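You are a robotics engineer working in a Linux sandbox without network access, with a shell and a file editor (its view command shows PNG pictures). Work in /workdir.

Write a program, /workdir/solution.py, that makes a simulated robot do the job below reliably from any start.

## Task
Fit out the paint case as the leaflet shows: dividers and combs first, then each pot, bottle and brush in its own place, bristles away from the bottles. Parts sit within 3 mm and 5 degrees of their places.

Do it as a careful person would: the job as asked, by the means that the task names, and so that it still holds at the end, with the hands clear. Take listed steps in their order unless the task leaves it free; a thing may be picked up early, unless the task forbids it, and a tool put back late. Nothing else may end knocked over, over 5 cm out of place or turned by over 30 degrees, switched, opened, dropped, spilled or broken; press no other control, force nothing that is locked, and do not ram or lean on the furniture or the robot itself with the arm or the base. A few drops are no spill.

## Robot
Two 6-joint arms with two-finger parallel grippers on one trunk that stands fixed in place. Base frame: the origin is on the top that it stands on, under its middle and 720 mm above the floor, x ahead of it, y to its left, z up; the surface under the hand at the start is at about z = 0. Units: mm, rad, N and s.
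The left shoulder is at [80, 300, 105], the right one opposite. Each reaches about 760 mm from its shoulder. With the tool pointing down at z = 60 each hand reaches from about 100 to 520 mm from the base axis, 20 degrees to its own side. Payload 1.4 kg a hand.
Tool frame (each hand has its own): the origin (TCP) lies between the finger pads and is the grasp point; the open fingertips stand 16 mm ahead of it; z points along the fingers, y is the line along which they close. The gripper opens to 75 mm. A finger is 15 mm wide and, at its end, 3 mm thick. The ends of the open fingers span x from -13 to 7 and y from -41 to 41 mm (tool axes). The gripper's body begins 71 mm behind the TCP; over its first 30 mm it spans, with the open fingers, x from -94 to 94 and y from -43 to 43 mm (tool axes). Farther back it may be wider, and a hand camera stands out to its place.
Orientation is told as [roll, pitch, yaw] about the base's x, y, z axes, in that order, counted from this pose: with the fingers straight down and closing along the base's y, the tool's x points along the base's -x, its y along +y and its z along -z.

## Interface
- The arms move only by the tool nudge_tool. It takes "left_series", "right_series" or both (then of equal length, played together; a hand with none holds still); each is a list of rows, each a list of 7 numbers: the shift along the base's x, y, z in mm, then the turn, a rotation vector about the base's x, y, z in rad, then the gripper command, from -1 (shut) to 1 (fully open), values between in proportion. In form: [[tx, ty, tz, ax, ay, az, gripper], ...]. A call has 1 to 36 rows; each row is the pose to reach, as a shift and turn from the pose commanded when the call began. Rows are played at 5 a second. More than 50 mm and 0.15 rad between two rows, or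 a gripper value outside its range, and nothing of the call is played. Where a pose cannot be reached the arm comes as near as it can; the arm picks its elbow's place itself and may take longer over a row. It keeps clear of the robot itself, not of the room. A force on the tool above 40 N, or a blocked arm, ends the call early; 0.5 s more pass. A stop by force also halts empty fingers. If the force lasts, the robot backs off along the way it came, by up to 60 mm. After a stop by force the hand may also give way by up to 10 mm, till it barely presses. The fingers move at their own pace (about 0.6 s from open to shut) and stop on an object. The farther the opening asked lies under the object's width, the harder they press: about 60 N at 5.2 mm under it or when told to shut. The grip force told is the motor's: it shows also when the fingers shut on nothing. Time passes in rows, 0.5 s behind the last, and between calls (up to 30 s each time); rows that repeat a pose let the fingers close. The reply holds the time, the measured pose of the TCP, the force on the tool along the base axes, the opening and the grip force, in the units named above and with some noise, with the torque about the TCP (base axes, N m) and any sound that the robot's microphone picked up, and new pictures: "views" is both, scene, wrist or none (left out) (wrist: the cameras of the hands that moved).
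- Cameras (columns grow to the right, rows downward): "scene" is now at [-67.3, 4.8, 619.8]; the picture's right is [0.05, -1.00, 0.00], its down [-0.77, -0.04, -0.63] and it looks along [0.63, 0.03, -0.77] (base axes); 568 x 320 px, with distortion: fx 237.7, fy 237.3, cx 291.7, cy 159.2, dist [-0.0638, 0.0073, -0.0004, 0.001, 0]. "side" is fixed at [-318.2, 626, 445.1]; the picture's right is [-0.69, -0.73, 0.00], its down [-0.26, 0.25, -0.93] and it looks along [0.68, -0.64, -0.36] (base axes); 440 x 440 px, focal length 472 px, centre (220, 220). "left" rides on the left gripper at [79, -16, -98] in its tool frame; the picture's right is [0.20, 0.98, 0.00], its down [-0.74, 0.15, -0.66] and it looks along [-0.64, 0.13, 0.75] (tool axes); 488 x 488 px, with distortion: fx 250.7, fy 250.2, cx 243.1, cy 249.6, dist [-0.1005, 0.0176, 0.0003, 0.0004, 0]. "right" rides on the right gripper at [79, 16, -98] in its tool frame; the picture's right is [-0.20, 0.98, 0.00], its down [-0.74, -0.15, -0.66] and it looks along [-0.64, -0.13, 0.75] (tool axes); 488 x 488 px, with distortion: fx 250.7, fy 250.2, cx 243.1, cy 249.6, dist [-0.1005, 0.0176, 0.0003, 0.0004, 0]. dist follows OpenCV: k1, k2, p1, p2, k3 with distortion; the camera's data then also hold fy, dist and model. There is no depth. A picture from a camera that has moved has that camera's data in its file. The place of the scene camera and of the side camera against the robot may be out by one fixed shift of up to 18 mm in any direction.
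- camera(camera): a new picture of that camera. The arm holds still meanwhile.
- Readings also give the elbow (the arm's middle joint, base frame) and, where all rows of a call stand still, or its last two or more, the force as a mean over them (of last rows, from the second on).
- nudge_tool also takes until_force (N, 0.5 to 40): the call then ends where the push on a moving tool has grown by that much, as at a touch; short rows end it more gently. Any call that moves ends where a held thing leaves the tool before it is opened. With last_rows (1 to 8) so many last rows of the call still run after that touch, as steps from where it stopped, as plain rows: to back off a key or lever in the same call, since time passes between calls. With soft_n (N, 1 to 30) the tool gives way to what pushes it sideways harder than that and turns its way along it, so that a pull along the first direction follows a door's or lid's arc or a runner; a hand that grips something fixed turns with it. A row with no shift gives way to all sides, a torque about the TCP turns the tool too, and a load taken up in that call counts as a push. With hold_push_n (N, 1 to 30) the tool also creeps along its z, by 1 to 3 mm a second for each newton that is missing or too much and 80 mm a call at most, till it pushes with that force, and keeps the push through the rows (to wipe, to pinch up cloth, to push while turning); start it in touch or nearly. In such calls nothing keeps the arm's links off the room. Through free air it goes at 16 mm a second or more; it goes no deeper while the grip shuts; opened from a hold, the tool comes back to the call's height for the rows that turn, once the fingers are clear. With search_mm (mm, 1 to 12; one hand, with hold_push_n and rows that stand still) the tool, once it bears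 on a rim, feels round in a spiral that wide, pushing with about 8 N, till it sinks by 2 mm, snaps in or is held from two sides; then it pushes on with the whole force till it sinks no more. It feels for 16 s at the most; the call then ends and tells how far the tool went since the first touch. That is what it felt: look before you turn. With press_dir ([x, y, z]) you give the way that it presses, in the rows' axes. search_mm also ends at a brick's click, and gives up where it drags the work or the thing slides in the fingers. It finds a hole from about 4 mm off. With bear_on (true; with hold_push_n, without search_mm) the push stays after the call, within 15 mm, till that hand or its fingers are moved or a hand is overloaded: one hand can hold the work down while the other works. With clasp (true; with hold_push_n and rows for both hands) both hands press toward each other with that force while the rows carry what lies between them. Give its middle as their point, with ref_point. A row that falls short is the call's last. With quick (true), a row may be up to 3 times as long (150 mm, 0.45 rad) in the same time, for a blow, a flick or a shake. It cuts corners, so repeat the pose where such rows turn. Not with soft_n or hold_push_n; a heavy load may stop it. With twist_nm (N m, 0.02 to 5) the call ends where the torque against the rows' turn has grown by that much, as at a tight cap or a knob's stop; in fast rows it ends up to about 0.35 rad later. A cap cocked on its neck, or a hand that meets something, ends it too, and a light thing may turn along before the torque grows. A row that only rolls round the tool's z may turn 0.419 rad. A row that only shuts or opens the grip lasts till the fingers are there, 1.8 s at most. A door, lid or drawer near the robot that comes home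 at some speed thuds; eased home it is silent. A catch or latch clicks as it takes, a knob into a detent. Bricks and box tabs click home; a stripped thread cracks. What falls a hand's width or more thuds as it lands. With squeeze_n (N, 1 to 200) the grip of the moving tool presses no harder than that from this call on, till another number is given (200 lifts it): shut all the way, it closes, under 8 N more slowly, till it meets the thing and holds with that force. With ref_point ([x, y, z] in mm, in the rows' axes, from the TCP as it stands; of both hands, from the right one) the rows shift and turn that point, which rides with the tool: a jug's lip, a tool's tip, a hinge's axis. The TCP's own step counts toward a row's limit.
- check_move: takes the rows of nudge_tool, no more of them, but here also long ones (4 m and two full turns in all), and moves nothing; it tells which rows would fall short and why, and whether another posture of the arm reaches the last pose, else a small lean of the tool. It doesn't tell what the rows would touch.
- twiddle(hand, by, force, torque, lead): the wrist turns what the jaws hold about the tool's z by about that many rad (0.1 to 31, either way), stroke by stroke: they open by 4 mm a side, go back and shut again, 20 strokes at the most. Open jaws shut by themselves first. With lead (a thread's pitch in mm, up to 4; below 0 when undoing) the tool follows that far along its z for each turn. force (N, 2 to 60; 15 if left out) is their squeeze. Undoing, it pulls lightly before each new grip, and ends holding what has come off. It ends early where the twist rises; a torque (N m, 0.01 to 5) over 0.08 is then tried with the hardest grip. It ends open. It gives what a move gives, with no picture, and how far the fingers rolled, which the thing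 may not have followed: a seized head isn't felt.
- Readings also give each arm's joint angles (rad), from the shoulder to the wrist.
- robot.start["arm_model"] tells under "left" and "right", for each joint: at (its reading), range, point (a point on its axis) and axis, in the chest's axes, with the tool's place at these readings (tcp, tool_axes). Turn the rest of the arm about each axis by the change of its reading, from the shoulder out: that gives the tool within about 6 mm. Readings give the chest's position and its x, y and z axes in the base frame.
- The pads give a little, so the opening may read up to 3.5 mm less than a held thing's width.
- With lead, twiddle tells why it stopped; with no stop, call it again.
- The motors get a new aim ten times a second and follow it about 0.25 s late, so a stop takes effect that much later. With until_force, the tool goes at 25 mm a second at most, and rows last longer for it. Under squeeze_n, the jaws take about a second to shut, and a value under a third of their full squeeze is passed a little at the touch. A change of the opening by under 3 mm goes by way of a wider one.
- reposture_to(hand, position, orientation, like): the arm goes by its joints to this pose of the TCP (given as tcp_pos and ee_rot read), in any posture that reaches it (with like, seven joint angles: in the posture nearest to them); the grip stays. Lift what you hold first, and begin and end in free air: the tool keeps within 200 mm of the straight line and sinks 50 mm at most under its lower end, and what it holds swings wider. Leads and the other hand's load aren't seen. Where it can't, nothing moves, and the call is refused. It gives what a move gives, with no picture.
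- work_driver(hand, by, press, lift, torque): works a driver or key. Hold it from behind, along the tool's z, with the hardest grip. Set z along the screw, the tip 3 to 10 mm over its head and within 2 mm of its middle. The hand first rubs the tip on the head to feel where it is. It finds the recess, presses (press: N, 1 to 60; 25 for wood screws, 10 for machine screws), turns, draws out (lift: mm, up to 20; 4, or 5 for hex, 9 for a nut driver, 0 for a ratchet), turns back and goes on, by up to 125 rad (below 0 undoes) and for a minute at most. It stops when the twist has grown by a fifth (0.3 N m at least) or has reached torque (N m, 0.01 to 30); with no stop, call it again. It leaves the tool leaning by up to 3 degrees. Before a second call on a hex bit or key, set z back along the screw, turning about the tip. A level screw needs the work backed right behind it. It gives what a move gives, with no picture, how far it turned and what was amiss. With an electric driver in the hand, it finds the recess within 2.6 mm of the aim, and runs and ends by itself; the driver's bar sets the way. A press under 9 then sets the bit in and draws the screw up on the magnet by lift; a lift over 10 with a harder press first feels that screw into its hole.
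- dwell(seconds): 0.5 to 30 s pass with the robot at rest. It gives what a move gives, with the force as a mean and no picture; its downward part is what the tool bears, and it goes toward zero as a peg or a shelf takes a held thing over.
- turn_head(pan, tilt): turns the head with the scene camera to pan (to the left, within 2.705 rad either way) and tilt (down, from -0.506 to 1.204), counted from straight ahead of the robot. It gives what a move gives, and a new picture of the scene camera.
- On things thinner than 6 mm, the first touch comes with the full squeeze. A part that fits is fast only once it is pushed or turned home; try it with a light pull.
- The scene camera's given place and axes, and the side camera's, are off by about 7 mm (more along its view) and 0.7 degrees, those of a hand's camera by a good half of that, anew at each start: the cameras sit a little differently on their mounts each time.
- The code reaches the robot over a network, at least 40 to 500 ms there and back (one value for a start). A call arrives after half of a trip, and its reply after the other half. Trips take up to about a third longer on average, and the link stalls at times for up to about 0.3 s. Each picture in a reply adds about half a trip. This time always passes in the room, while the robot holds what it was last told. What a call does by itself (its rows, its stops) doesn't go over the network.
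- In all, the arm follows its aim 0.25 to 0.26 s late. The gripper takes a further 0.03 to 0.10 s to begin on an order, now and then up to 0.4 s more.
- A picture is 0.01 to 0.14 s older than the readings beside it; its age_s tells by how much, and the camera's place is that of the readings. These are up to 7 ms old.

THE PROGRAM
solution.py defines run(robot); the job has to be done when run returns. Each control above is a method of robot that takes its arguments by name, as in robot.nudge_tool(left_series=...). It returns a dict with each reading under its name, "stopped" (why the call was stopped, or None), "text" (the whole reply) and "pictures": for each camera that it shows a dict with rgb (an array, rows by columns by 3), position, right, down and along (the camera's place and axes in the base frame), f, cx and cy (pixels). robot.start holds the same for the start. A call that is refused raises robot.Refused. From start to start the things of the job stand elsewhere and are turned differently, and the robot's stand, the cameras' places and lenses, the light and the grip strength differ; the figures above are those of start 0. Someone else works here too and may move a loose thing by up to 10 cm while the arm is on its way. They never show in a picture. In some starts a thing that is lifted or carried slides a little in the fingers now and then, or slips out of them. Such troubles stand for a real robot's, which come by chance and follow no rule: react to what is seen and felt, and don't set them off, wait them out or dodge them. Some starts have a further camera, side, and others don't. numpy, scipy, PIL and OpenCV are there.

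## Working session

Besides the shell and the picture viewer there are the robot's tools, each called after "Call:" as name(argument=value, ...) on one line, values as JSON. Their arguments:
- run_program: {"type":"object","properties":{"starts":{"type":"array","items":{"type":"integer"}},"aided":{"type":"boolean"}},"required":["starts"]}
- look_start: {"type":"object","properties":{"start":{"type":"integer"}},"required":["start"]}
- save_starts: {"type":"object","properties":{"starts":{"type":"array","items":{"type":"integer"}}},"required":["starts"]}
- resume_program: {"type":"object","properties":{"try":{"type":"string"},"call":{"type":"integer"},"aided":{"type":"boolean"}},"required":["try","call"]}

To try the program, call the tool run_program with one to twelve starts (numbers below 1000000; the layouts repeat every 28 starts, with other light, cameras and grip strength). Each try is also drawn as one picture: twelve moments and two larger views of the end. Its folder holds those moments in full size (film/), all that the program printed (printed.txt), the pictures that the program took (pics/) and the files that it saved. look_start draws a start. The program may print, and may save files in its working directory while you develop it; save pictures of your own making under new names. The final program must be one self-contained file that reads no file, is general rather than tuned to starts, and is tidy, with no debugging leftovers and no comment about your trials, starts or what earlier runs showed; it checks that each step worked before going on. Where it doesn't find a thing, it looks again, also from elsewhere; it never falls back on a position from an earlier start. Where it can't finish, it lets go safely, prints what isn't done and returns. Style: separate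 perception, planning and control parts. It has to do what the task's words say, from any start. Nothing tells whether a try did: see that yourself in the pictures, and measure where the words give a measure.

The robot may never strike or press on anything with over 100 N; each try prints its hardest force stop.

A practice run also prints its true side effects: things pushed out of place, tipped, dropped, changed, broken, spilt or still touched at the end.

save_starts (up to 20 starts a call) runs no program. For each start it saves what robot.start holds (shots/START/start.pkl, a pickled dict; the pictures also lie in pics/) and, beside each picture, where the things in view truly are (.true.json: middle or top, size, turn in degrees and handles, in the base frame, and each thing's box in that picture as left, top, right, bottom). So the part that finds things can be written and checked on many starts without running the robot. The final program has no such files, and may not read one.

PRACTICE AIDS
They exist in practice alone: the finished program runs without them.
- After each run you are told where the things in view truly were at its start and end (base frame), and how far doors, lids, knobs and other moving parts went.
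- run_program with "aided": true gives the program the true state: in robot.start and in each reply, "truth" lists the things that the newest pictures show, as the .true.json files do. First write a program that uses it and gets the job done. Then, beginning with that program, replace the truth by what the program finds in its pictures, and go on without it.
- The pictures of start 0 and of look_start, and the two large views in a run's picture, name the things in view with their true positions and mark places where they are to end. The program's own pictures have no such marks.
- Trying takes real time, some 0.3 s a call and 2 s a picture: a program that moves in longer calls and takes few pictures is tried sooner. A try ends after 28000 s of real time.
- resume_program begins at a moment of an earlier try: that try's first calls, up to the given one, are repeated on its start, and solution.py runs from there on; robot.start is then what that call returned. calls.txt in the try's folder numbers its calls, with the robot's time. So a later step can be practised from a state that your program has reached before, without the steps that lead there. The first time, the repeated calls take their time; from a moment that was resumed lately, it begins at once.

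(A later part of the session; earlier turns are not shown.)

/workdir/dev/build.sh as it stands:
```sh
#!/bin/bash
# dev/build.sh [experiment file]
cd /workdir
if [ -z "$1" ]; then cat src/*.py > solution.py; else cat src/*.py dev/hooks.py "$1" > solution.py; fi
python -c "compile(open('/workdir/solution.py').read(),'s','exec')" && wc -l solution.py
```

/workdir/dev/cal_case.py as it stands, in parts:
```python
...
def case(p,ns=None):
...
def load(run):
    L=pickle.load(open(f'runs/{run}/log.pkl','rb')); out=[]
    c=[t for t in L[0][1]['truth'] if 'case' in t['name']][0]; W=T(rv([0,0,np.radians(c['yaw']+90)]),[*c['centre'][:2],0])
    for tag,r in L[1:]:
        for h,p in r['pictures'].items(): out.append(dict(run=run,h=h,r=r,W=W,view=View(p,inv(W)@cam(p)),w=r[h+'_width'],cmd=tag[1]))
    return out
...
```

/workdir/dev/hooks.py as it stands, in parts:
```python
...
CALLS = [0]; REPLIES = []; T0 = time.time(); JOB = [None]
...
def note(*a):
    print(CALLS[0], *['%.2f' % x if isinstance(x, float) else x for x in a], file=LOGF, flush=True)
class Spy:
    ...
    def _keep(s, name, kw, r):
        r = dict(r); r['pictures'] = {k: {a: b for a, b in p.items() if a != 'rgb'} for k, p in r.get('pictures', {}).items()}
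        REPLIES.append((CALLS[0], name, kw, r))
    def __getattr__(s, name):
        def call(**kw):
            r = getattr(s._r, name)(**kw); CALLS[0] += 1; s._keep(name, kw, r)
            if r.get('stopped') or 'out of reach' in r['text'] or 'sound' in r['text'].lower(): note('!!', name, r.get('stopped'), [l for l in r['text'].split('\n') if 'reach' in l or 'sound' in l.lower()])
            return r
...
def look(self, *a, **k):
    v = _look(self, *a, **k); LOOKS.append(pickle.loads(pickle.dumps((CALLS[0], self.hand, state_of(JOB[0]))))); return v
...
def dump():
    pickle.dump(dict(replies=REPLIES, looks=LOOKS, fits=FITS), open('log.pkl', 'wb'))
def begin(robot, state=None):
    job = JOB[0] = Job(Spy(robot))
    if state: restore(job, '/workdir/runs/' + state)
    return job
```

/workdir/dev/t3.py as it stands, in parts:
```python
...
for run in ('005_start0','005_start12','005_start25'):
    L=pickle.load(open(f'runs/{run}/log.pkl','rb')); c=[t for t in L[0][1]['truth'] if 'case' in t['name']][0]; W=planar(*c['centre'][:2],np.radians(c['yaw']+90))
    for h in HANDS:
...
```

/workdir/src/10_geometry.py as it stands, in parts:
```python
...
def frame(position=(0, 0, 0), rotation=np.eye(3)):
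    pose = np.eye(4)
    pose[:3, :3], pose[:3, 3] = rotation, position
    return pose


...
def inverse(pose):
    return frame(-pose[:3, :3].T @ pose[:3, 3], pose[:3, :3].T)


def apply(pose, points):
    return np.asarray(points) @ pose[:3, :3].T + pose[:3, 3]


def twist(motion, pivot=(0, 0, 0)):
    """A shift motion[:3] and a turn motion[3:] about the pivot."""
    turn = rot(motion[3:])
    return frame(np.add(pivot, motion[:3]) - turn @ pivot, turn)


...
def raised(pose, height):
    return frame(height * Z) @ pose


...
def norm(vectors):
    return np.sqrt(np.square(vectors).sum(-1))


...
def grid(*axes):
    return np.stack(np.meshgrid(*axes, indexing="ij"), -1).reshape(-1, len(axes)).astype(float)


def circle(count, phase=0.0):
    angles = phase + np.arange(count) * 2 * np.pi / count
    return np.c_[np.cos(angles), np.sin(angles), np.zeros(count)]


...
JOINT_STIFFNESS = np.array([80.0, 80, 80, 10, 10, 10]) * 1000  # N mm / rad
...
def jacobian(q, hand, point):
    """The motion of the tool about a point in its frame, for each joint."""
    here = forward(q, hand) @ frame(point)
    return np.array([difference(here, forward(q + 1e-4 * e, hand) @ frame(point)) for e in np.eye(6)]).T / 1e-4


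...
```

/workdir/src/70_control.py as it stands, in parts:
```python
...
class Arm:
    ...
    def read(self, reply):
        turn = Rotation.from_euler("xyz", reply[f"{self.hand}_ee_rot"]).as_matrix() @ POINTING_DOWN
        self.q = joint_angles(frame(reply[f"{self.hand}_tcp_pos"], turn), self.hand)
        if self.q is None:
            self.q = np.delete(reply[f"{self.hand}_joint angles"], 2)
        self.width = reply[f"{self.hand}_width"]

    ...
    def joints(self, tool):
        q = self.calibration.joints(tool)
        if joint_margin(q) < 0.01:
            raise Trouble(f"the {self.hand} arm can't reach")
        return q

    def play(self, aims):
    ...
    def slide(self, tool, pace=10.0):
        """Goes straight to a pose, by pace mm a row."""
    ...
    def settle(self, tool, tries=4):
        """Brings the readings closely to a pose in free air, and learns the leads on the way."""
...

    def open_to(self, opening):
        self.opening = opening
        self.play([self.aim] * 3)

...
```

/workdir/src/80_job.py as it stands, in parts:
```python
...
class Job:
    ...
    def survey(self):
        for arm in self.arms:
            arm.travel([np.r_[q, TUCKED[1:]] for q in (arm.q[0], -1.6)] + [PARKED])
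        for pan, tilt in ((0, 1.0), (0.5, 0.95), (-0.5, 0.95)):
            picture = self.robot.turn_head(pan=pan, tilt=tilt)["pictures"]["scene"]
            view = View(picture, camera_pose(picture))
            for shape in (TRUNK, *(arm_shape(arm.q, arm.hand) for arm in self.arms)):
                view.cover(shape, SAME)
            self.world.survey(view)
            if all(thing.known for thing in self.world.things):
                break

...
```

```bash
cd /workdir && cat runs/010_start0/log.txt; ls runs/010_start0/pics | tr '\n' ' '; tail -3 runs/010_start0/calls.txt
cat > dev/show.py <<'EOF'
# python dev/show.py run scale cols call... : pictures with the best fits drawn (rotated upright)
import sys,pickle,glob,cv2,numpy as np
run=glob.glob('/workdir/runs/'+sys.argv[1]+'*')[0]; sc=float(sys.argv[2]); cols=int(sys.argv[3]); L=pickle.load(open(run+'/log.pkl','rb'))
shots=[c for c,n,kw,r in L['replies'] if r['pictures'] and n!='start']
files=sorted(f for f in glob.glob(run+'/pics/*.png') if not f.split('/')[-1].startswith('000_'))[-len(shots):]
ims=[]
for a in sys.argv[4:] or shots:
    a=str(a); plain=a.endswith('p'); a=a.rstrip('p'); crop=None
    if ':' in a: a,*crop=a.split(':'); crop=[int(c) for c in crop]
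    c=int(a); im=cv2.imread(files[shots.index(c)]); wrist=im.shape[0]==im.shape[1]
    im=cv2.resize(im,None,fx=sc,fy=sc,interpolation=cv2.INTER_CUBIC if sc>1 else cv2.INTER_AREA)
    for k,(cc,score,px) in enumerate([f for f in L['fits'] if f[0]==c and not plain]):
        for u in px: cv2.circle(im,tuple(int(round(v)) for v in ((u+.5)*sc-.5)*16),12,[(0,255,0),(255,0,255),(0,255,255),(255,255,0)][k%4],-1,cv2.LINE_AA,4)
    if wrist: im=np.ascontiguousarray(im[::-1,::-1])
    if crop: x,y,w=[int(v*sc) for v in crop]; im=np.ascontiguousarray(im[y:y+w,x:x+w])
    cv2.putText(im,str(c),(4,16),0,.6,(0,0,255),2); ims.append(im)
H=max(i.shape[0] for i in ims);W=max(i.shape[1] for i in ims)
ims=[cv2.copyMakeBorder(i,0,H-i.shape[0],0,W-i.shape[1],0) for i in ims]
while len(ims)%cols: ims.append(ims[0]*0)
cv2.imwrite('/workdir/v/a.png',np.vstack([np.hstack(ims[i:i+cols]) for i in range(0,len(ims),cols)]))
EOF
```

```text
18   locate ['case'] e0.93 c0.90 s1.99 sh0.98 [  1.51 -11.32   5.52   0.12  -0.23  -2.97] 0.7s
18   locate ['case'] e0.94 c0.90 s2.00 sh0.94 [ 3.94 -8.96  6.76  0.13 -0.75 -2.7 ] 0.6s
18   locate ['case'] e0.55 c0.81 s1.57 sh0.95 [ 1.09 -5.98 10.31  0.94 -2.42  0.28] 0.7s
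18   locate ['case'] e0.95 c0.87 s1.94 sh0.91 [ 6.19 -9.1   3.36 -0.67 -1.43 -3.5 ] 0.7s
18   locate ['case'] e0.97 c0.88 s2.00 sh0.90 [ 6.68 -6.62  3.08 -0.24 -2.02 -3.27] 0.7s
18   locate ['case'] e0.95 c0.89 s1.97 sh0.95 [ 7.03 -7.4   4.07  0.06 -2.65 -2.86] 0.6s
18 calibrated left 5 [1.82 1.36 0.84 1.09 1.06] [-0.13  0.4   0.14  0.92 -0.42  2.62] [ 3.94 -1.72 -0.01]
35   locate ['case'] e0.91 c0.89 s1.95 sh0.98 [ 3.97 12.28  9.52  1.2  -2.6   0.13] 0.6s
35   locate ['case'] e0.93 c0.90 s2.01 sh0.94 [ 2.6  14.15  6.78  1.72 -2.24  0.19] 0.6s
35   locate ['case'] e0.96 c0.91 s2.02 sh0.93 [-1.   16.38  7.13  2.11 -1.64  0.14] 0.6s
35   locate ['case'] e0.94 c0.88 s2.02 sh0.93 [ 3.42 11.65  9.77  1.58 -2.29 -0.06] 0.6s
35   locate ['case'] e0.92 c0.87 s2.02 sh1.00 [ 4.39  3.07 -0.05  0.06 -2.42 -0.02] 0.6s
35   locate ['case'] e0.89 c0.85 s1.99 sh0.99 [ 4.38  6.68  7.64  0.36 -2.48  0.15] 0.6s
35 calibrated right 6 [1.48 0.51 1.6  0.79 1.22 0.55] [-0.06  0.16  0.23  2.25 -0.41  0.06] [-0.14  0.57  0.  ]
35 checkpoint prepared wall 114
35 case [384.56   7.69   0.  ]
35 leaflet [507.82   1.91   0.  ]
35 divider rack [433.59 258.35   0.  ]
35 stand [190.1   40.64   0.  ]
35 brush rack [279.32 310.83   0.  ]
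35 long divider [190.1   40.64   5.  ]
35 short divider 1 [423.52 329.64   5.  ]
35 short divider 2 [428.55 293.99   5.  ]
35 short divider 3 [433.59 258.35   5.  ]
35 short divider 4 [438.62 222.7    5.  ]
35 short divider 5 [443.65 187.06   5.  ]
35 comb 1 [ 113.83 -107.18    0.  ]
35 comb 2 [111.22  69.36   0.  ]
35 red pot [ 181.94 -275.47    0.  ]
35 orange pot [ 173.02 -376.14    0.  ]
35 yellow pot [ 241.48 -143.22    0.  ]
35 green pot [ 432.56 -402.13    0.  ]
35 blue pot [ 129.55 -195.1     0.  ]
35 purple pot [ 349.64 -275.32    0.  ]
35 brown bottle [ 286.11 -286.59    0.  ]
35 oil bottle [ 439.05 -214.78    0.  ]
35 black brush [329.04 289.75  20.  ]
35 blue brush [295.9  303.81  20.  ]
35 green brush [262.75 317.86  20.  ]
35 red brush [229.61 331.91  20.  ]
37   locate ['stand'] e0.92 c0.86 s1.75 sh0.50 [ 3.97  0.96  1.84  0.05 -0.39 -0.55] 0.5s
37   locate ['long divider'] e0.92 c0.76 s1.58 sh0.42 [ 0.17  0.01 -0.16  0.05 -0.1   0.01] 0.2s
43 at grip long divider right [-0.76 -0.34  0.43 -0.21 -0.02  0.4 ]
44 width 4.20
47   locate ['long divider'] e0.86 c0.92 s1.35 sh0.26 [ 1.58 -0.12  1.06  0.07 -1.12  0.02] 0.5s
47   locate ['case'] e0.90 c0.86 s1.80 sh0.71 [ 0.54 -0.53 -0.16  0.15  0.1  -0.04] 0.7s
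47 off [-1.32  3.3  27.53  0.81 -0.18  0.15]
52 settled [ 0.    0.05  0.27 -0.    0.05 -0.03]
53   locate ['long divider'] e0.93 c0.96 s1.47 sh0.26 [ 0.14 -0.06  0.54 -0.04 -0.31 -0.02] 0.3s
53   locate ['case'] e0.93 c0.88 s1.85 sh0.68 [-0.32  0.44  0.12  0.13  0.04  0.15] 0.4s
53 off [ 0.45 -0.35  0.49  0.31  0.09 -0.2 ]
57 settled [-0.15 -0.32 -0.53  0.04  0.02  0.08]
57 checkpoint lined up wall 156
57 [[ 0.  -1.   0.  36.8]
 [ 1.   0.   0.   0. ]
 [ 0.   0.   1.  12. ]
 [ 0.   0.   0.   1. ]]
000_left.json 000_left.png 000_right.json 000_right.png 000_scene.json 000_scene.png 000_side.json 000_side.png 007_scene.json 007_scene.png 011_left.json 011_left.png 014_left.json 014_left.png 016_left.json 016_left.png 018_left.json 018_left.png 021_left.json 021_left.png 023_left.json 023_left.png 032_right.json 032_right.png 034_right.json 034_right.png 036_right.json 036_right.png 040_right.json 040_right.png 043_right.json 043_right.png 045_right.json 045_right.png 048_right.json 048_right.png 060_right.json 060_right.png 067_right.json 067_right.png 55 128.1 s nudge_tool
56 129.3 s nudge_tool
57 130.5 s nudge_tool
```

```bash
cd /workdir && python dev/show.py 010 1.3 3 37 47 53
```

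```text
(no output)
```

View /workdir/v/a.png

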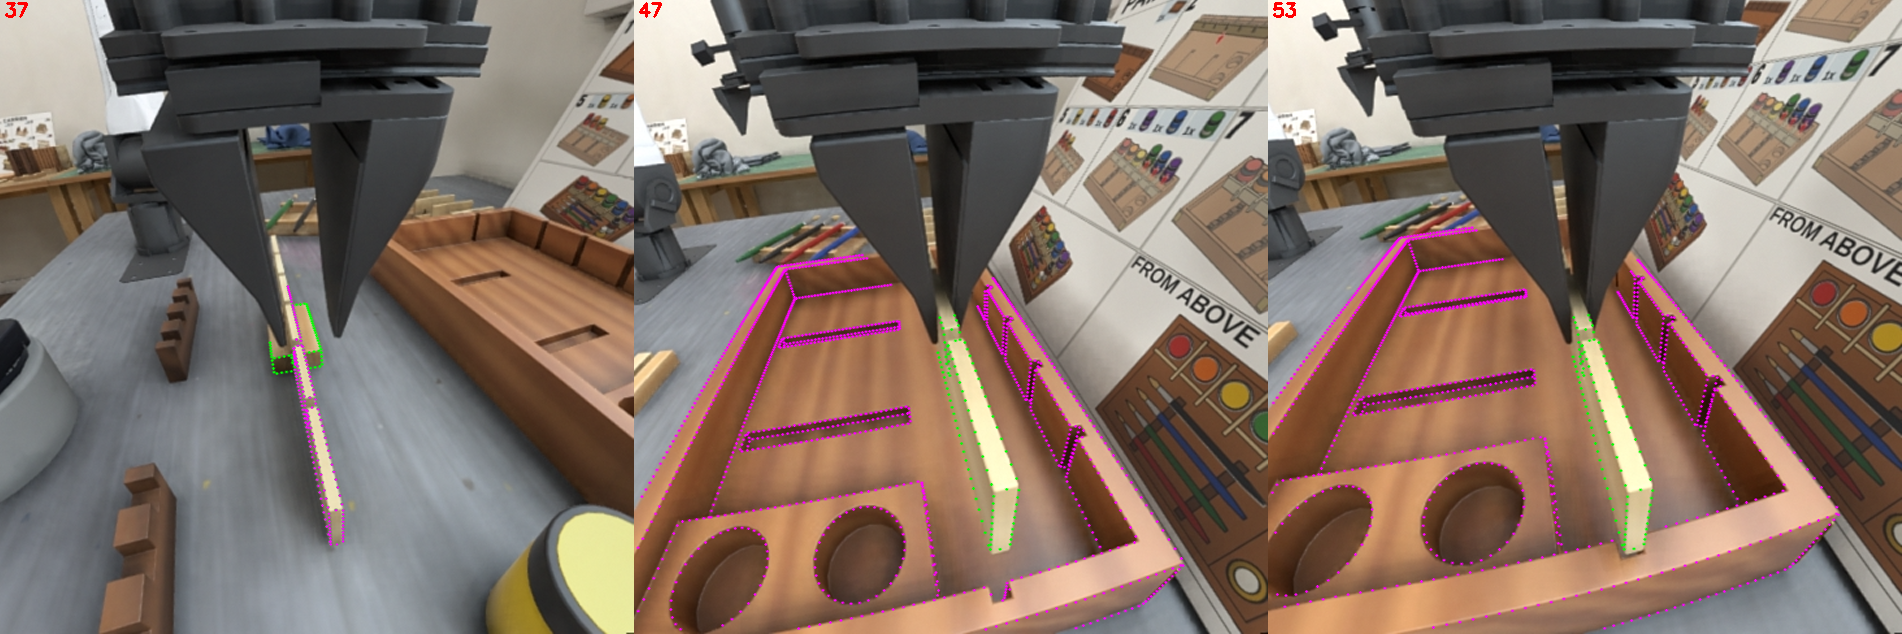

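```bash
cd /workdir && python - <<'EOF'
s=open('dev/hooks.py').read()
s=s.replace("r = getattr(s._r, name)(**kw); CALLS[0] += 1; s._keep(name, kw, r)","t = time.time(); r = getattr(s._r, name)(**kw); CALLS[0] += 1; r['wall'] = time.time() - t; s._keep(name, kw, r)")
open('dev/hooks.py','w').write(s)
s=open('src/70_control.py').read()
s=s.replace('''    def open_to(self''','''    def rub(self, point, forces):
        """Pulls a point of the tool with one force after another, through the give of the joints."""
        give = jacobian(self.q, self.hand, point)[:3] / JOINT_STIFFNESS
        self.play([*(self.aim + np.array(forces) @ give), self.aim])

    def open_to(self''')
open('src/70_control.py','w').write(s)
EOF
cat > dev/e1.py <<'EOF'
def run(robot):
    job = begin(robot, '010_start0/state_57.pkl')
    try:
        w = job.world; part = w.parts[0]; arm = part.holder; place = part.places[0]; case = w.case.pose
        def where(tag):
            P = inverse(case) @ part.pose; r = REPLIES[-1][3]
            note(tag, 'near', apply(P, (-139, 0, 0)), 'far', apply(P, (139, 0, 0)), 'lag', (arm.aim - arm.q) * 1000, 'F', r.get(arm.hand + '_mean force'))
        def pose(near, far, dx=0, dy=0, dxf=0):
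            return case @ frame((dx, dy, near - 12)) @ place @ twist(np.array([0, 0, 0, 0, -(far - near) / 278, -dxf / 278]), (-139, 0, 0)) @ inverse(part.seat)
        where('start')
        for k in range(2): robot.dwell(seconds=5); arm.play([arm.aim] * 2); where('wait')
        arm.settle(pose(47, 60, 1.2, 1.5)); where('tilted')
        arm.slide(pose(41.5, 54.5, 1.2, 1.5), 2); where('down')
        near = apply(part.seat, (-139, 0, 0)); ex = case[:3, 0]
        for F in (1, -1, 1.5, -1.5, 2, -2):
            arm.rub(near, [ex * F * k / 4 for k in (1, 2, 3, 4, 4, 2)]); where('rub %g' % F)
        arm.look()
    except Exception: traceback.print_exc()
    dump(); print('calls', CALLS[0], 'wall %.0f' % (time.time() - T0), [(len(kw.get('right_series', [])), round(r['wall'], 1)) for c, n, kw, r in REPLIES[1:]])
EOF
dev/build.sh dev/e1.py
```

```text
1540 solution.py
```

Call:
resume_program(try="010_start0", call=57)

```text
start 0: the program ran to its end; ended at 164 s after 17 calls; force stops 0; side effects: pb long is still touched; picture: runs/011_start0/film.png
truly, at the start (base frame, mm): wooden paint case middle [383.0, 7.0, 22.0], turned -88.0 degrees; long divider middle [189.0, 43.0, 20.0], turned -93.0 degrees; short divider middle [426.0, 330.0, 20.0], turned -84.0 degrees; short divider middle [430.0, 294.0, 20.0], turned -84.0 degrees; short divider middle [434.0, 258.0, 20.0], turned -84.0 degrees; short divider middle [438.0, 222.0, 20.0], turned -84.0 degrees; short divider middle [443.0, 187.0, 20.0], turned -84.0 degrees; brush comb middle [111.0, 72.0, 15.0], turned -2.0 degrees; brush comb middle [112.0, -105.0, 15.0], turned 3.0 degrees; red paint pot middle [178.0, -274.0, 28.0], turned -89.0 degrees; orange paint pot middle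 [167.0, -374.0, 28.0], turned 99.0 degrees; yellow paint pot middle [239.0, -142.0, 28.0], turned 76.0 degrees; green paint pot middle [427.0, -404.0, 28.0], turned 171.0 degrees; blue paint pot middle [126.0, -194.0, 28.0], turned 4.0 degrees; purple paint pot middle [345.0, -276.0, 28.0], turned -94.0 degrees; oil bottle middle [436.0, -216.0, 37.0], turned 24.0 degrees
truly, at the end (base frame, mm): wooden paint case middle [384.0, 7.0, 22.0], turned -88.0 degrees; long divider middle [420.0, 8.0, 56.0], turned -88.0 degrees; short divider middle [426.0, 330.0, 20.0], turned -84.0 degrees; short divider middle [430.0, 294.0, 20.0], turned -84.0 degrees; short divider middle [434.0, 258.0, 20.0], turned -84.0 degrees; short divider middle [438.0, 222.0, 20.0], turned -84.0 degrees; short divider middle [443.0, 187.0, 20.0], turned -84.0 degrees; brush comb middle [111.0, 72.0, 15.0], turned -2.0 degrees; brush comb middle [112.0, -105.0, 15.0], turned 3.0 degrees; red paint pot middle [178.0, -274.0, 28.0], turned -89.0 degrees; orange paint pot middle [167.0, -374.0, 28.0], turned 99.0 degrees; yellow paint pot middle [239.0, -142.0, 28.0], turned 76.0 degrees; green paint pot middle [427.0, -404.0, 28.0], turned 171.0 degrees; blue paint pot middle [126.0, -194.0, 28.0], turned 4.0 degrees; purple paint pot middle [345.0, -276.0, 28.0], turned -94.0 degrees; oil bottle middle [436.0, -216.0, 37.0], turned 24.0 degrees
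calls 72 wall 145 [(2, 1.2), (2, 1.1), (3, 1.4), (3, 1.8), (3, 1.3), (3, 1.3), (3, 1.2), (4, 1.5), (7, 2.3), (7, 3.3), (7, 2.3), (7, 2.3), (7, 2.4), (7, 3.0), (0, 2.0)]
```

```bash
cd /workdir && cat runs/011*/log.txt
```

```text
57 start near [  36.83 -139.31   47.38] far [ 36.45 138.69  47.57] lag [ -0.97 -12.57   3.51   0.38   2.61   4.68] F None
58 wait near [  36.17 -140.05   47.46] far [ 36.38 137.95  47.07] lag [ -0.28 -13.02   4.14  -2.96   2.11   3.28] F [0.85, 0.3, 0.06]
59 wait near [  35.97 -140.14   47.56] far [ 36.18 137.86  47.17] lag [ -0.35 -12.02   2.96  -2.77   2.1    3.21] F [0.96, 0.33, 0.03]
64 tilted near [  37.74 -138.13   46.98] far [ 38.17 139.57  59.86] lag [ -3.04  12.78 -15.62   6.32  -8.44  -4.98] F None
65 down near [  37.83 -137.94   40.79] far [ 38.27 139.79  53.1 ] lag [-2.61  9.24  5.39 -6.5  -8.56 -4.15] F None
66 rub 1 near [  37.58 -138.14   40.5 ] far [ 38.58 139.59  52.78] lag [-2.4  10.25  2.6  -4.23 -8.94 -5.98] F None
67 rub -1 near [  37.27 -136.86   37.38] far [ 38.11 140.79  51.33] lag [-2.26  8.75 -6.1   6.61 -2.24 -6.25] F None
68 rub 1.5 near [  37.15 -136.72   37.47] far [ 37.67 140.96  50.86] lag [-2.68  4.02  1.36 -0.62 -1.88 -5.33] F None
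69 rub -1.5 near [  36.79 -137.07   35.22] far [ 37.1  140.59  48.91] lag [-1.33  3.28 -6.08  5.08  0.83 -3.42] F None
70 rub 2 near [  37.39 -136.45   36.01] far [ 36.55 141.2   50.02] lag [-2.36  4.01 -3.87  4.23  0.9  -0.29] F None
71 rub -2 near [  36.98 -136.73   35.54] far [ 36.19 140.91  49.55] lag [-1.59  3.07 -4.18  2.89  2.44  0.21] F None
```

```bash
cd /workdir && cat > dev/e1.py <<'EOF'
def run(robot):
    job = begin(robot, '010_start0/state_57.pkl')
    try:
        w = job.world; part = w.parts[0]; arm = part.holder; place = part.places[0]; case = w.case.pose
        def where(tag):
            P = inverse(case) @ part.pose; r = REPLIES[-1][3]
            note(tag, 'near', apply(P, (-139, 0, 0)), 'far', apply(P, (139, 0, 0)), 'lag', ((arm.aim - arm.q) * 1000).round(0), 'F', r.get(arm.hand + '_mean force'))
        def pose(near, far, dx=0, dy=0, dxf=0):
            return case @ frame((dx, dy, near - 12)) @ place @ twist(np.array([0, 0, 0, 0, -(far - near) / 278, -dxf / 278]), (-139, 0, 0)) @ inverse(part.seat)
        for dx in (-2.5, -1.5, -.75, 0, 1.5, 2.25, 3):
            arm.slide(pose(50, 63, dx, 1.5)); arm.settle(pose(47, 60, dx, 1.5), 3); where('over %g' % dx)
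            arm.slide(pose(40, 53, dx, 1.5), 3); arm.play([arm.aim] * 2); where('  down')
        near = apply(part.seat, (-139, 0, 0)); ex = case[:3, 0]
        for F in (1, -1, 1.5, -1.5, 2, -2):
            arm.rub(near, [ex * F * k / 3 for k in (1, 2, 3, 3)]); where('rub %g' % F)
    except Exception: traceback.print_exc()
    dump(); print('calls', CALLS[0], 'wall %.0f' % (time.time() - T0))
EOF
dev/build.sh dev/e1.py
```

```text
1538 solution.py
```

Call:
resume_program(try="010_start0", call=57)

```text
start 0: the program ran to its end; ended at 189 s after 48 calls; force stops 0; side effects: pb long is still touched; picture: runs/012_start0/film.png
truly, at the start (base frame, mm): wooden paint case middle [383.0, 7.0, 22.0], turned -88.0 degrees; long divider middle [189.0, 43.0, 20.0], turned -93.0 degrees; short divider middle [426.0, 330.0, 20.0], turned -84.0 degrees; short divider middle [430.0, 294.0, 20.0], turned -84.0 degrees; short divider middle [434.0, 258.0, 20.0], turned -84.0 degrees; short divider middle [438.0, 222.0, 20.0], turned -84.0 degrees; short divider middle [443.0, 187.0, 20.0], turned -84.0 degrees; brush comb middle [111.0, 72.0, 15.0], turned -2.0 degrees; brush comb middle [112.0, -105.0, 15.0], turned 3.0 degrees; red paint pot middle [178.0, -274.0, 28.0], turned -89.0 degrees; orange paint pot middle [167.0, -374.0, 28.0], turned 99.0 degrees; yellow paint pot middle [239.0, -142.0, 28.0], turned 76.0 degrees; green paint pot middle [427.0, -404.0, 28.0], turned 171.0 degrees; blue paint pot middle [126.0, -194.0, 28.0], turned 4.0 degrees; purple paint pot middle [345.0, -276.0, 28.0], turned -94.0 degrees; oil bottle middle [436.0, -216.0, 37.0], turned 24.0 degrees
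truly, at the end (base frame, mm): wooden paint case middle [383.0, 7.0, 22.0], turned -88.0 degrees; long divider middle [423.0, 5.0, 62.0], turned -89.0 degrees; short divider middle [426.0, 330.0, 20.0], turned -84.0 degrees; short divider middle [430.0, 294.0, 20.0], turned -84.0 degrees; short divider middle [434.0, 258.0, 20.0], turned -84.0 degrees; short divider middle [438.0, 222.0, 20.0], turned -84.0 degrees; short divider middle [443.0, 187.0, 20.0], turned -84.0 degrees; brush comb middle [111.0, 72.0, 15.0], turned -2.0 degrees; brush comb middle [112.0, -105.0, 15.0], turned 3.0 degrees; red paint pot middle [178.0, -274.0, 28.0], turned -89.0 degrees; orange paint pot middle [167.0, -374.0, 28.0], turned 99.0 degrees; yellow paint pot middle [239.0, -142.0, 28.0], turned 76.0 degrees; green paint pot middle [427.0, -404.0, 28.0], turned 171.0 degrees; blue paint pot middle [126.0, -194.0, 28.0], turned 4.0 degrees; purple paint pot middle [345.0, -276.0, 28.0], turned -94.0 degrees; oil bottle middle [436.0, -216.0, 37.0], turned 24.0 degrees
calls 105 wall 72
```

```bash
cd /workdir && cat runs/012*/log.txt
```

```text
61 over -2.5 near [  33.69 -138.94   47.91] far [ 33.81 138.78  60.47] lag [-2.  9. -5. -3.  3. -2.] F None
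63   down near [  35.18 -137.25   42.13] far [ 35.77 140.43  55.5 ] lag [ 0. 10.  1. -3.  2.  3.] F [-0.07, -0.06, -0.04]
67 over -1.5 near [  35.07 -136.55   45.63] far [ 35.24 141.1   59.57] lag [ -0. -11.   5.  -7.  -5.   3.] F None
69   down near [  36.96 -136.88   40.14] far [ 37.2  140.82  52.98] lag [-1.  8.  6. -5. -1. -2.] F [0.3, 0.15, 0.27]
73 over -0.75 near [  34.88 -137.17   46.23] far [ 35.37 140.49  59.89] lag [-0.  8. -8.  5. -5. -4.] F None
75   down near [  36.98 -136.91   40.62] far [ 37.58 140.77  54.02] lag [-1.  9.  2. -5.  1. -6.] F [-0.34, -0.22, -0.01]
79 over 0 near [  35.99 -138.93   48.3 ] far [ 36.98 138.79  60.58] lag [-2. -7. -3. -4.  2. -3.] F None
81   down near [  38.37 -136.45   41.38] far [ 38.63 141.23  54.81] lag [-1.  9.  1. -2. -1. -5.] F [0.4, 0.42, 1.76]
85 over 1.5 near [  39.52 -137.09   46.47] far [ 39.39 140.61  59.37] lag [ -2. -17.   7.  -5.  -4.   2.] F None
87   down near [  37.33 -137.47   41.1 ] far [ 37.61 140.23  53.96] lag [ -3. -13.   5.  -7.  -6.  -1.] F [1.08, 0.6, 0.43]
91 over 2.25 near [  37.86 -137.81   46.19] far [ 38.3  139.92  58.5 ] lag [-1.  2. -0.  4. -5. -5.] F None
93   down near [  38.19 -138.14   42.39] far [ 39.18 139.58  54.69] lag [ -2.   1.  16. -17.  -6.  -6.] F [0.09, 0.31, 0.28]
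97 over 3 near [  40.33 -137.6    46.09] far [ 39.71 140.1   59.04] lag [ -1. -19.  14. -13.  -5.  -6.] F None
99   down near [  40.04 -137.65   41.53] far [ 39.87 140.02  55.02] lag [  0. -16.  17. -16.   3.   3.] F [1.46, 0.87, 1.15]
100 rub 1 near [  41.57 -138.63   41.97] far [ 41.78 139.09  54.38] lag [-1. -6.  1.  2. -9.  2.] F None
101 rub -1 near [  37.55 -141.07   41.59] far [ 39.16 136.71  52.51] lag [ 0. -3. -6. -8. -7. -2.] F None
102 rub 1.5 near [  43.18 -138.32   42.61] far [ 42.7  139.34  56.22] lag [ 1. -5.  3.  4. -7.  5.] F None
103 rub -1.5 near [  38.55 -138.9    41.83] far [ 40.53 138.8   54.68] lag [-1. -3. -3. -2. -4. -5.] F None
104 rub 2 near [  42.46 -138.91   42.14] far [ 42.94 138.76  55.7 ] lag [ 2. -4. -1.  6. -6.  3.] F None
105 rub -2 near [  38.44 -139.72   41.71] far [ 41.68 137.94  55.09] lag [ 2. -3. -4. -2. -1. -7.] F None
```

```bash
cd /workdir && cat > dev/e1.py <<'EOF'
def run(robot):
    job = begin(robot, '010_start0/state_57.pkl')
    try:
        w = job.world; part = w.parts[0]; arm = part.holder
        arm.slide(raised(arm.pose, 30)); a0 = arm.aim.copy(); s = np.array([1, -1, 1, 1, 1, 1])
        def go(*v):
            arm.play([a0 + s * x / 1000 for x in v]); note('%16s' % (v,), ((arm.q - a0) * s * 1000).round(1))
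        go(-40); go(-20)
        for v in (-16, -12, -10, -8, -6, -5, -4, -3, -2, -1, 0, 0): go(v)
        for v in (-3, -6, -9, -12, -15, -18, -21, -24, -27, -30): go(v)
        go(0); go(0); go(-30); go(-30); go(-15, -10, -5, 0); go(-10, -15, -20, -25, -30); go(-10); go(-30); go(0); go(-20); go(0); go(-12); go(0)
        go(-40,-20,-10,-5,0); go(-40,-20,-10,-5,0); go(40,20,10,5,0); go(40,20,10,5,0)
        job.robot.dwell(seconds=10); go(0)
    except Exception: traceback.print_exc()
    dump(); print('calls', CALLS[0], 'wall %.0f' % (time.time() - T0))
EOF
dev/build.sh dev/e1.py
```

```text
1536 solution.py
```

Call:
resume_program(try="010_start0", call=57)

```text
start 0: the program ran to its end; ended at 181 s after 44 calls; force stops 0; side effects: pb long is still touched; picture: runs/013_start0/film.png
truly, at the start (base frame, mm): wooden paint case middle [383.0, 7.0, 22.0], turned -88.0 degrees; long divider middle [189.0, 43.0, 20.0], turned -93.0 degrees; short divider middle [426.0, 330.0, 20.0], turned -84.0 degrees; short divider middle [430.0, 294.0, 20.0], turned -84.0 degrees; short divider middle [434.0, 258.0, 20.0], turned -84.0 degrees; short divider middle [438.0, 222.0, 20.0], turned -84.0 degrees; short divider middle [443.0, 187.0, 20.0], turned -84.0 degrees; brush comb middle [111.0, 72.0, 15.0], turned -2.0 degrees; brush comb middle [112.0, -105.0, 15.0], turned 3.0 degrees; red paint pot middle [178.0, -274.0, 28.0], turned -89.0 degrees; orange paint pot middle [167.0, -374.0, 28.0], turned 99.0 degrees; yellow paint pot middle [239.0, -142.0, 28.0], turned 76.0 degrees; green paint pot middle [427.0, -404.0, 28.0], turned 171.0 degrees; blue paint pot middle [126.0, -194.0, 28.0], turned 4.0 degrees; purple paint pot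 middle [345.0, -276.0, 28.0], turned -94.0 degrees; oil bottle middle [436.0, -216.0, 37.0], turned 24.0 degrees
truly, at the end (base frame, mm): wooden paint case middle [383.0, 7.0, 22.0], turned -88.0 degrees; long divider middle [419.0, 3.0, 90.0], turned -89.0 degrees; short divider middle [426.0, 330.0, 20.0], turned -84.0 degrees; short divider middle [430.0, 294.0, 20.0], turned -84.0 degrees; short divider middle [434.0, 258.0, 20.0], turned -84.0 degrees; short divider middle [438.0, 222.0, 20.0], turned -84.0 degrees; short divider middle [443.0, 187.0, 20.0], turned -84.0 degrees; brush comb middle [111.0, 72.0, 15.0], turned -2.0 degrees; brush comb middle [112.0, -105.0, 15.0], turned 3.0 degrees; red paint pot middle [178.0, -274.0, 28.0], turned -89.0 degrees; orange paint pot middle [167.0, -374.0, 28.0], turned 99.0 degrees; yellow paint pot middle [239.0, -142.0, 28.0], turned 76.0 degrees; green paint pot middle [427.0, -404.0, 28.0], turned 171.0 degrees; blue paint pot middle [126.0, -194.0, 28.0], turned 4.0 degrees; purple paint pot middle [345.0, -276.0, 28.0], turned -94.0 degrees; oil bottle middle [436.0, -216.0, 37.0], turned 24.0 degrees
calls 101 wall 70
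```

```bash
cd /workdir && cat runs/013*/log.txt
```

```text
59           (-40,) [-36.  -30.2 -30.5 -34.8 -30.8 -32. ]
60           (-20,) [-25.5 -30.8 -15.7 -25.3 -24.7 -25.6]
61           (-16,) [-22.7 -28.1 -12.8 -22.7 -26.2 -23.6]
62           (-12,) [-15.6 -25.7  -8.1 -19.7 -15.  -20.5]
63           (-10,) [-13.7 -25.3 -10.9 -15.7 -12.8 -13.2]
64            (-8,) [-12.1 -19.7  -3.5 -16.7 -13.3 -12.8]
65            (-6,) [-11.9 -18.2  -3.1 -12.9 -12.6 -13.4]
66            (-5,) [ -8.4 -18.9  -4.7  -9.7 -11.5 -11.6]
67            (-4,) [ -8.4 -16.2  -2.   -9.7 -11.5 -11.6]
68            (-3,) [ -7.3 -15.   -0.1  -6.7  -7.6  -5.8]
69            (-2,) [ -7.7 -14.2   2.5  -4.6  -8.8  -6.3]
70            (-1,) [ -5.7 -14.    1.2  -3.6  -8.5  -4.2]
71             (0,) [ -5.7 -14.    1.2  -3.6  -8.5  -4.2]
72             (0,) [ -5.6 -13.6   1.3  -3.5  -8.4  -4.1]
73            (-3,) [ -5.6 -13.6   1.8  -3.9  -8.4  -4.1]
74            (-6,) [ -6.7 -13.2   1.   -4.5  -8.6  -5.7]
75            (-9,) [ -7.1 -13.    1.4  -6.3  -7.6  -5.7]
76           (-12,) [-10.1 -13.6   0.2 -15.1 -10.1  -5.2]
77           (-15,) [-10.6 -13.5   0.3 -15.  -10.2  -5.7]
78           (-18,) [-13.4 -14.1 -17.4 -16.8 -12.5 -15.7]
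79           (-21,) [-15.7 -13.9 -16.2 -18.2 -12.1 -14. ]
80           (-24,) [-19.3 -14.6 -15.6 -20.  -13.2 -17.2]
81           (-27,) [-24.9 -14.7 -15.6 -27.6 -19.5 -18.3]
82           (-30,) [-26.3 -17.1 -15.6 -28.8 -20.6 -23.7]
83             (0,) [ -5.9 -13.4   7.7  -9.9  -4.9 -10.1]
84             (0,) [ -5.7 -13.6   7.8 -10.2  -4.8  -9.9]
85           (-30,) [-25.2 -14.1 -11.8 -33.6 -26.3 -21.3]
86           (-30,) [-25.6 -14.3 -12.1 -33.4 -26.4 -21.6]
87 (-15, -10, -5, 0) [ -2.7 -14.4  -1.   -3.2  -3.9  -2. ]
88 (-10, -15, -20, -25, -30) [-26.8 -23.8 -26.5 -22.8 -21.5 -20.9]
89           (-10,) [-15.  -21.   -5.  -15.2 -10.5 -12.2]
90           (-30,) [-26.4 -23.  -24.  -26.8 -24.1 -27.2]
91             (0,) [ -5.  -13.7   5.   -4.2  -3.1  -3.4]
92           (-20,) [-15.2 -13.4 -18.7 -14.8 -13.3 -10.7]
93             (0,) [ -4.4 -11.9   7.5  -6.8  -1.9  -2.5]
94           (-12,) [ -9.8 -12.5  -8.6  -9.2  -3.1  -7.9]
95             (0,) [ -4.1 -11.6   2.8  -7.2  -2.2  -3.7]
96 (-40, -20, -10, -5, 0) [ -5.4 -12.3   4.4 -10.9  -6.2  -6.4]
97 (-40, -20, -10, -5, 0) [-3.  -9.8  6.6 -8.9 -2.4 -4.6]
98 (40, 20, 10, 5, 0) [ 2.  11.8 10.2  0.7  4.3  2. ]
99 (40, 20, 10, 5, 0) [ 1.7  6.7  3.7 10.5  7.5  6.4]
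101             (0,) [1.5 5.4 3.3 9.6 7.5 6.2]
```

```bash
cd /workdir && cat > dev/e1.py <<'EOF'
def run(robot):
    job = begin(robot, '010_start0/state_57.pkl')
    try:
        w = job.world; part = w.parts[0]; arm = part.holder
        arm.slide(raised(arm.pose, 30)); a0 = arm.aim.copy(); rng = np.random.default_rng(1)
        J = jacobian(a0, arm.hand, (0, 0, 25))[:3]; note(J)
        A = np.array([12, 28, 24, 20, 20, 16]) / 1000
        signs = grid(*[(-1, 1)] * 6); s = signs[np.argmin(norm((signs * A) @ J.T))]; note(s, J @ (s * A))
        pats = {'none': [0], '4': [1, -.75, .5, -.25], '6': [1, -.85, .7, -.55, .4, -.2], '6s': [.6, -.6, .5, -.4, .3, -.2], '10': [1, -.9, .8, -.7, .6, -.5, .4, -.3, .2, -.1], '3x2': [.6, .6, -.45, -.45, .25, .25]}
        for name, pat in pats.items():
            E = []
            for k in range(8):
                if k % 2 == 0: d = rng.choice([-1, 1], 6) * .025
                d = -d
                arm.play([a0 + d, a0 + d, a0 + d / 3, *[a0 + s * A * p for p in pat], a0]); E.append(arm.q - a0)
            E = np.array(E); note(name, 'mean', (E.mean(0) * 1000).round(1), 'std', (E.std(0) * 1000).round(1), 'xyz', (E @ J.T).std(0))
    except Exception: traceback.print_exc()
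    dump(); print('calls', CALLS[0], 'wall %.0f' % (time.time() - T0))
EOF
dev/build.sh dev/e1.py
```

```text
1539 solution.py
```

Call:
resume_program(try="010_start0", call=57)

```text
start 0: the program ran to its end; ended at 253 s after 49 calls; force stops 0; side effects: pb long is still touched; picture: runs/014_start0/film.png
truly, at the start (base frame, mm): wooden paint case middle [383.0, 7.0, 22.0], turned -88.0 degrees; long divider middle [189.0, 43.0, 20.0], turned -93.0 degrees; short divider middle [426.0, 330.0, 20.0], turned -84.0 degrees; short divider middle [430.0, 294.0, 20.0], turned -84.0 degrees; short divider middle [434.0, 258.0, 20.0], turned -84.0 degrees; short divider middle [438.0, 222.0, 20.0], turned -84.0 degrees; short divider middle [443.0, 187.0, 20.0], turned -84.0 degrees; brush comb middle [111.0, 72.0, 15.0], turned -2.0 degrees; brush comb middle [112.0, -105.0, 15.0], turned 3.0 degrees; red paint pot middle [178.0, -274.0, 28.0], turned -89.0 degrees; orange paint pot middle [167.0, -374.0, 28.0], turned 99.0 degrees; yellow paint pot middle [239.0, -142.0, 28.0], turned 76.0 degrees; green paint pot middle [427.0, -404.0, 28.0], turned 171.0 degrees; blue paint pot middle [126.0, -194.0, 28.0], turned 4.0 degrees; purple paint pot middle [345.0, -276.0, 28.0], turned -94.0 degrees; oil bottle middle [436.0, -216.0, 37.0], turned 24.0 degrees
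truly, at the end (base frame, mm): wooden paint case middle [383.0, 7.0, 22.0], turned -88.0 degrees; long divider middle [421.0, 4.0, 86.0], turned -89.0 degrees; short divider middle [426.0, 330.0, 20.0], turned -84.0 degrees; short divider middle [430.0, 294.0, 20.0], turned -84.0 degrees; short divider middle [434.0, 258.0, 20.0], turned -84.0 degrees; short divider middle [438.0, 222.0, 20.0], turned -84.0 degrees; short divider middle [443.0, 187.0, 20.0], turned -84.0 degrees; brush comb middle [111.0, 72.0, 15.0], turned -2.0 degrees; brush comb middle [112.0, -105.0, 15.0], turned 3.0 degrees; red paint pot middle [178.0, -274.0, 28.0], turned -89.0 degrees; orange paint pot middle [167.0, -374.0, 28.0], turned 99.0 degrees; yellow paint pot middle [239.0, -142.0, 28.0], turned 76.0 degrees; green paint pot middle [427.0, -404.0, 28.0], turned 171.0 degrees; blue paint pot middle [126.0, -194.0, 28.0], turned 4.0 degrees; purple paint pot middle [345.0, -276.0, 28.0], turned -94.0 degrees; oil bottle middle [436.0, -216.0, 37.0], turned 24.0 degrees
calls 106 wall 143
```

```bash
cd /workdir && cat runs/014*/log.txt; python - <<'EOF'
import pickle,glob
L=pickle.load(open(glob.glob('/workdir/runs/014*/log.pkl')[0],'rb'))
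print(L['replies'][5][3]['text'])
R=L['replies']; print([(len(kw['right_series']),round(r['wall'],1),round(r['time']-R[i][3]['time'],1)) for i,(c,n,kw,r) in enumerate(R[1:])][::6])
EOF
```

```text
58 [[-254.02  -18.28 -201.   -222.51  110.    -43.94]
 [ 363.63  -12.33 -135.56 -150.06 -160.66   -1.57]
 [   0.   -423.51 -278.17  -27.2    -7.12   -1.67]]
58 [-1.  1. -1.  1. -1.  1.] [ 0.01 -1.27 -5.61]
66 none mean [-0.5  1.4  4.5  0.6  1.  -0.8] std [3.3 9.8 6.1 6.  4.9 4.9] xyz [1.64 1.76 3.53]
74 4 mean [-1.1  2.4  7.2 -1.5  1.   1.5] std [0.9 3.4 2.9 3.7 1.2 1.9] xyz [0.61 0.46 1.61]
82 6 mean [-0.2  0.7  4.5  0.4  0.1  1.8] std [0.6 2.7 2.9 2.6 1.2 1.7] xyz [0.41 0.37 0.65]
90 6s mean [0.5 2.6 3.3 1.7 2.2 1. ] std [1.1 4.6 1.6 2.  1.8 1.4] xyz [0.46 0.41 1.95]
98 10 mean [-0.2  1.8  5.  -0.7  1.3  1.2] std [1.2 1.8 3.3 3.3 0.9 1.3] xyz [0.48 0.4  0.65]
106 3x2 mean [-0.4  2.7  3.9 -0.8  1.4  2. ] std [1.8 2.8 4.5 2.5 2.2 2.4] xyz [0.66 0.57 1.45]
time: 139.4
left_tcp_pos: [158.4, 553.7, 177.0]
left_ee_rot: [0.005, -0.141, 1.206]
left_contact_force: [0.0, -0.1, 0.4]
left_ft_torque: [0.02, 0.0, 0.03]
left_width: 74.9
left_grasp_force: 0.0
left_joint angles: [-1.197, 0.058, 0.0, 1.543, 1.4, 1.578, 0.009]
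left_elbow: [73.6, 335.0, 370.6]
right_tcp_pos: [424.3, -52.5, 100.7]
right_ee_rot: [-0.037, -0.285, 1.623]
right_contact_force: [0.4, 0.3, -0.5]
right_ft_torque: [-0.05, -0.01, 0.0]
right_width: 4.2
right_grasp_force: 60.0
right_joint angles: [0.595, 0.597, 0.0, 1.126, 1.237, 1.349, -1.002]
right_elbow: [198.7, -207.1, 320.5]
right joints allow a turn about the tool's z of: [3.142, -1.047]
chest position: [0.1, -0.0, 105.0]
chest axes: [[1.0, 0.0, 0.0], [0.0, 1.0, 0.0], [0.0, 0.0, 1.0]]
head pan, tilt: [0.002, 0.998]
[(5, 3.7, 2.9), (5, 1.8, 1.6), (8, 3.1, 2.2), (10, 2.9, 2.6), (10, 3.4, 2.6), (10, 3.2, 2.6), (14, 4.3, 3.4), (10, 2.7, 2.6), (10, 2.7, 2.6)]
```

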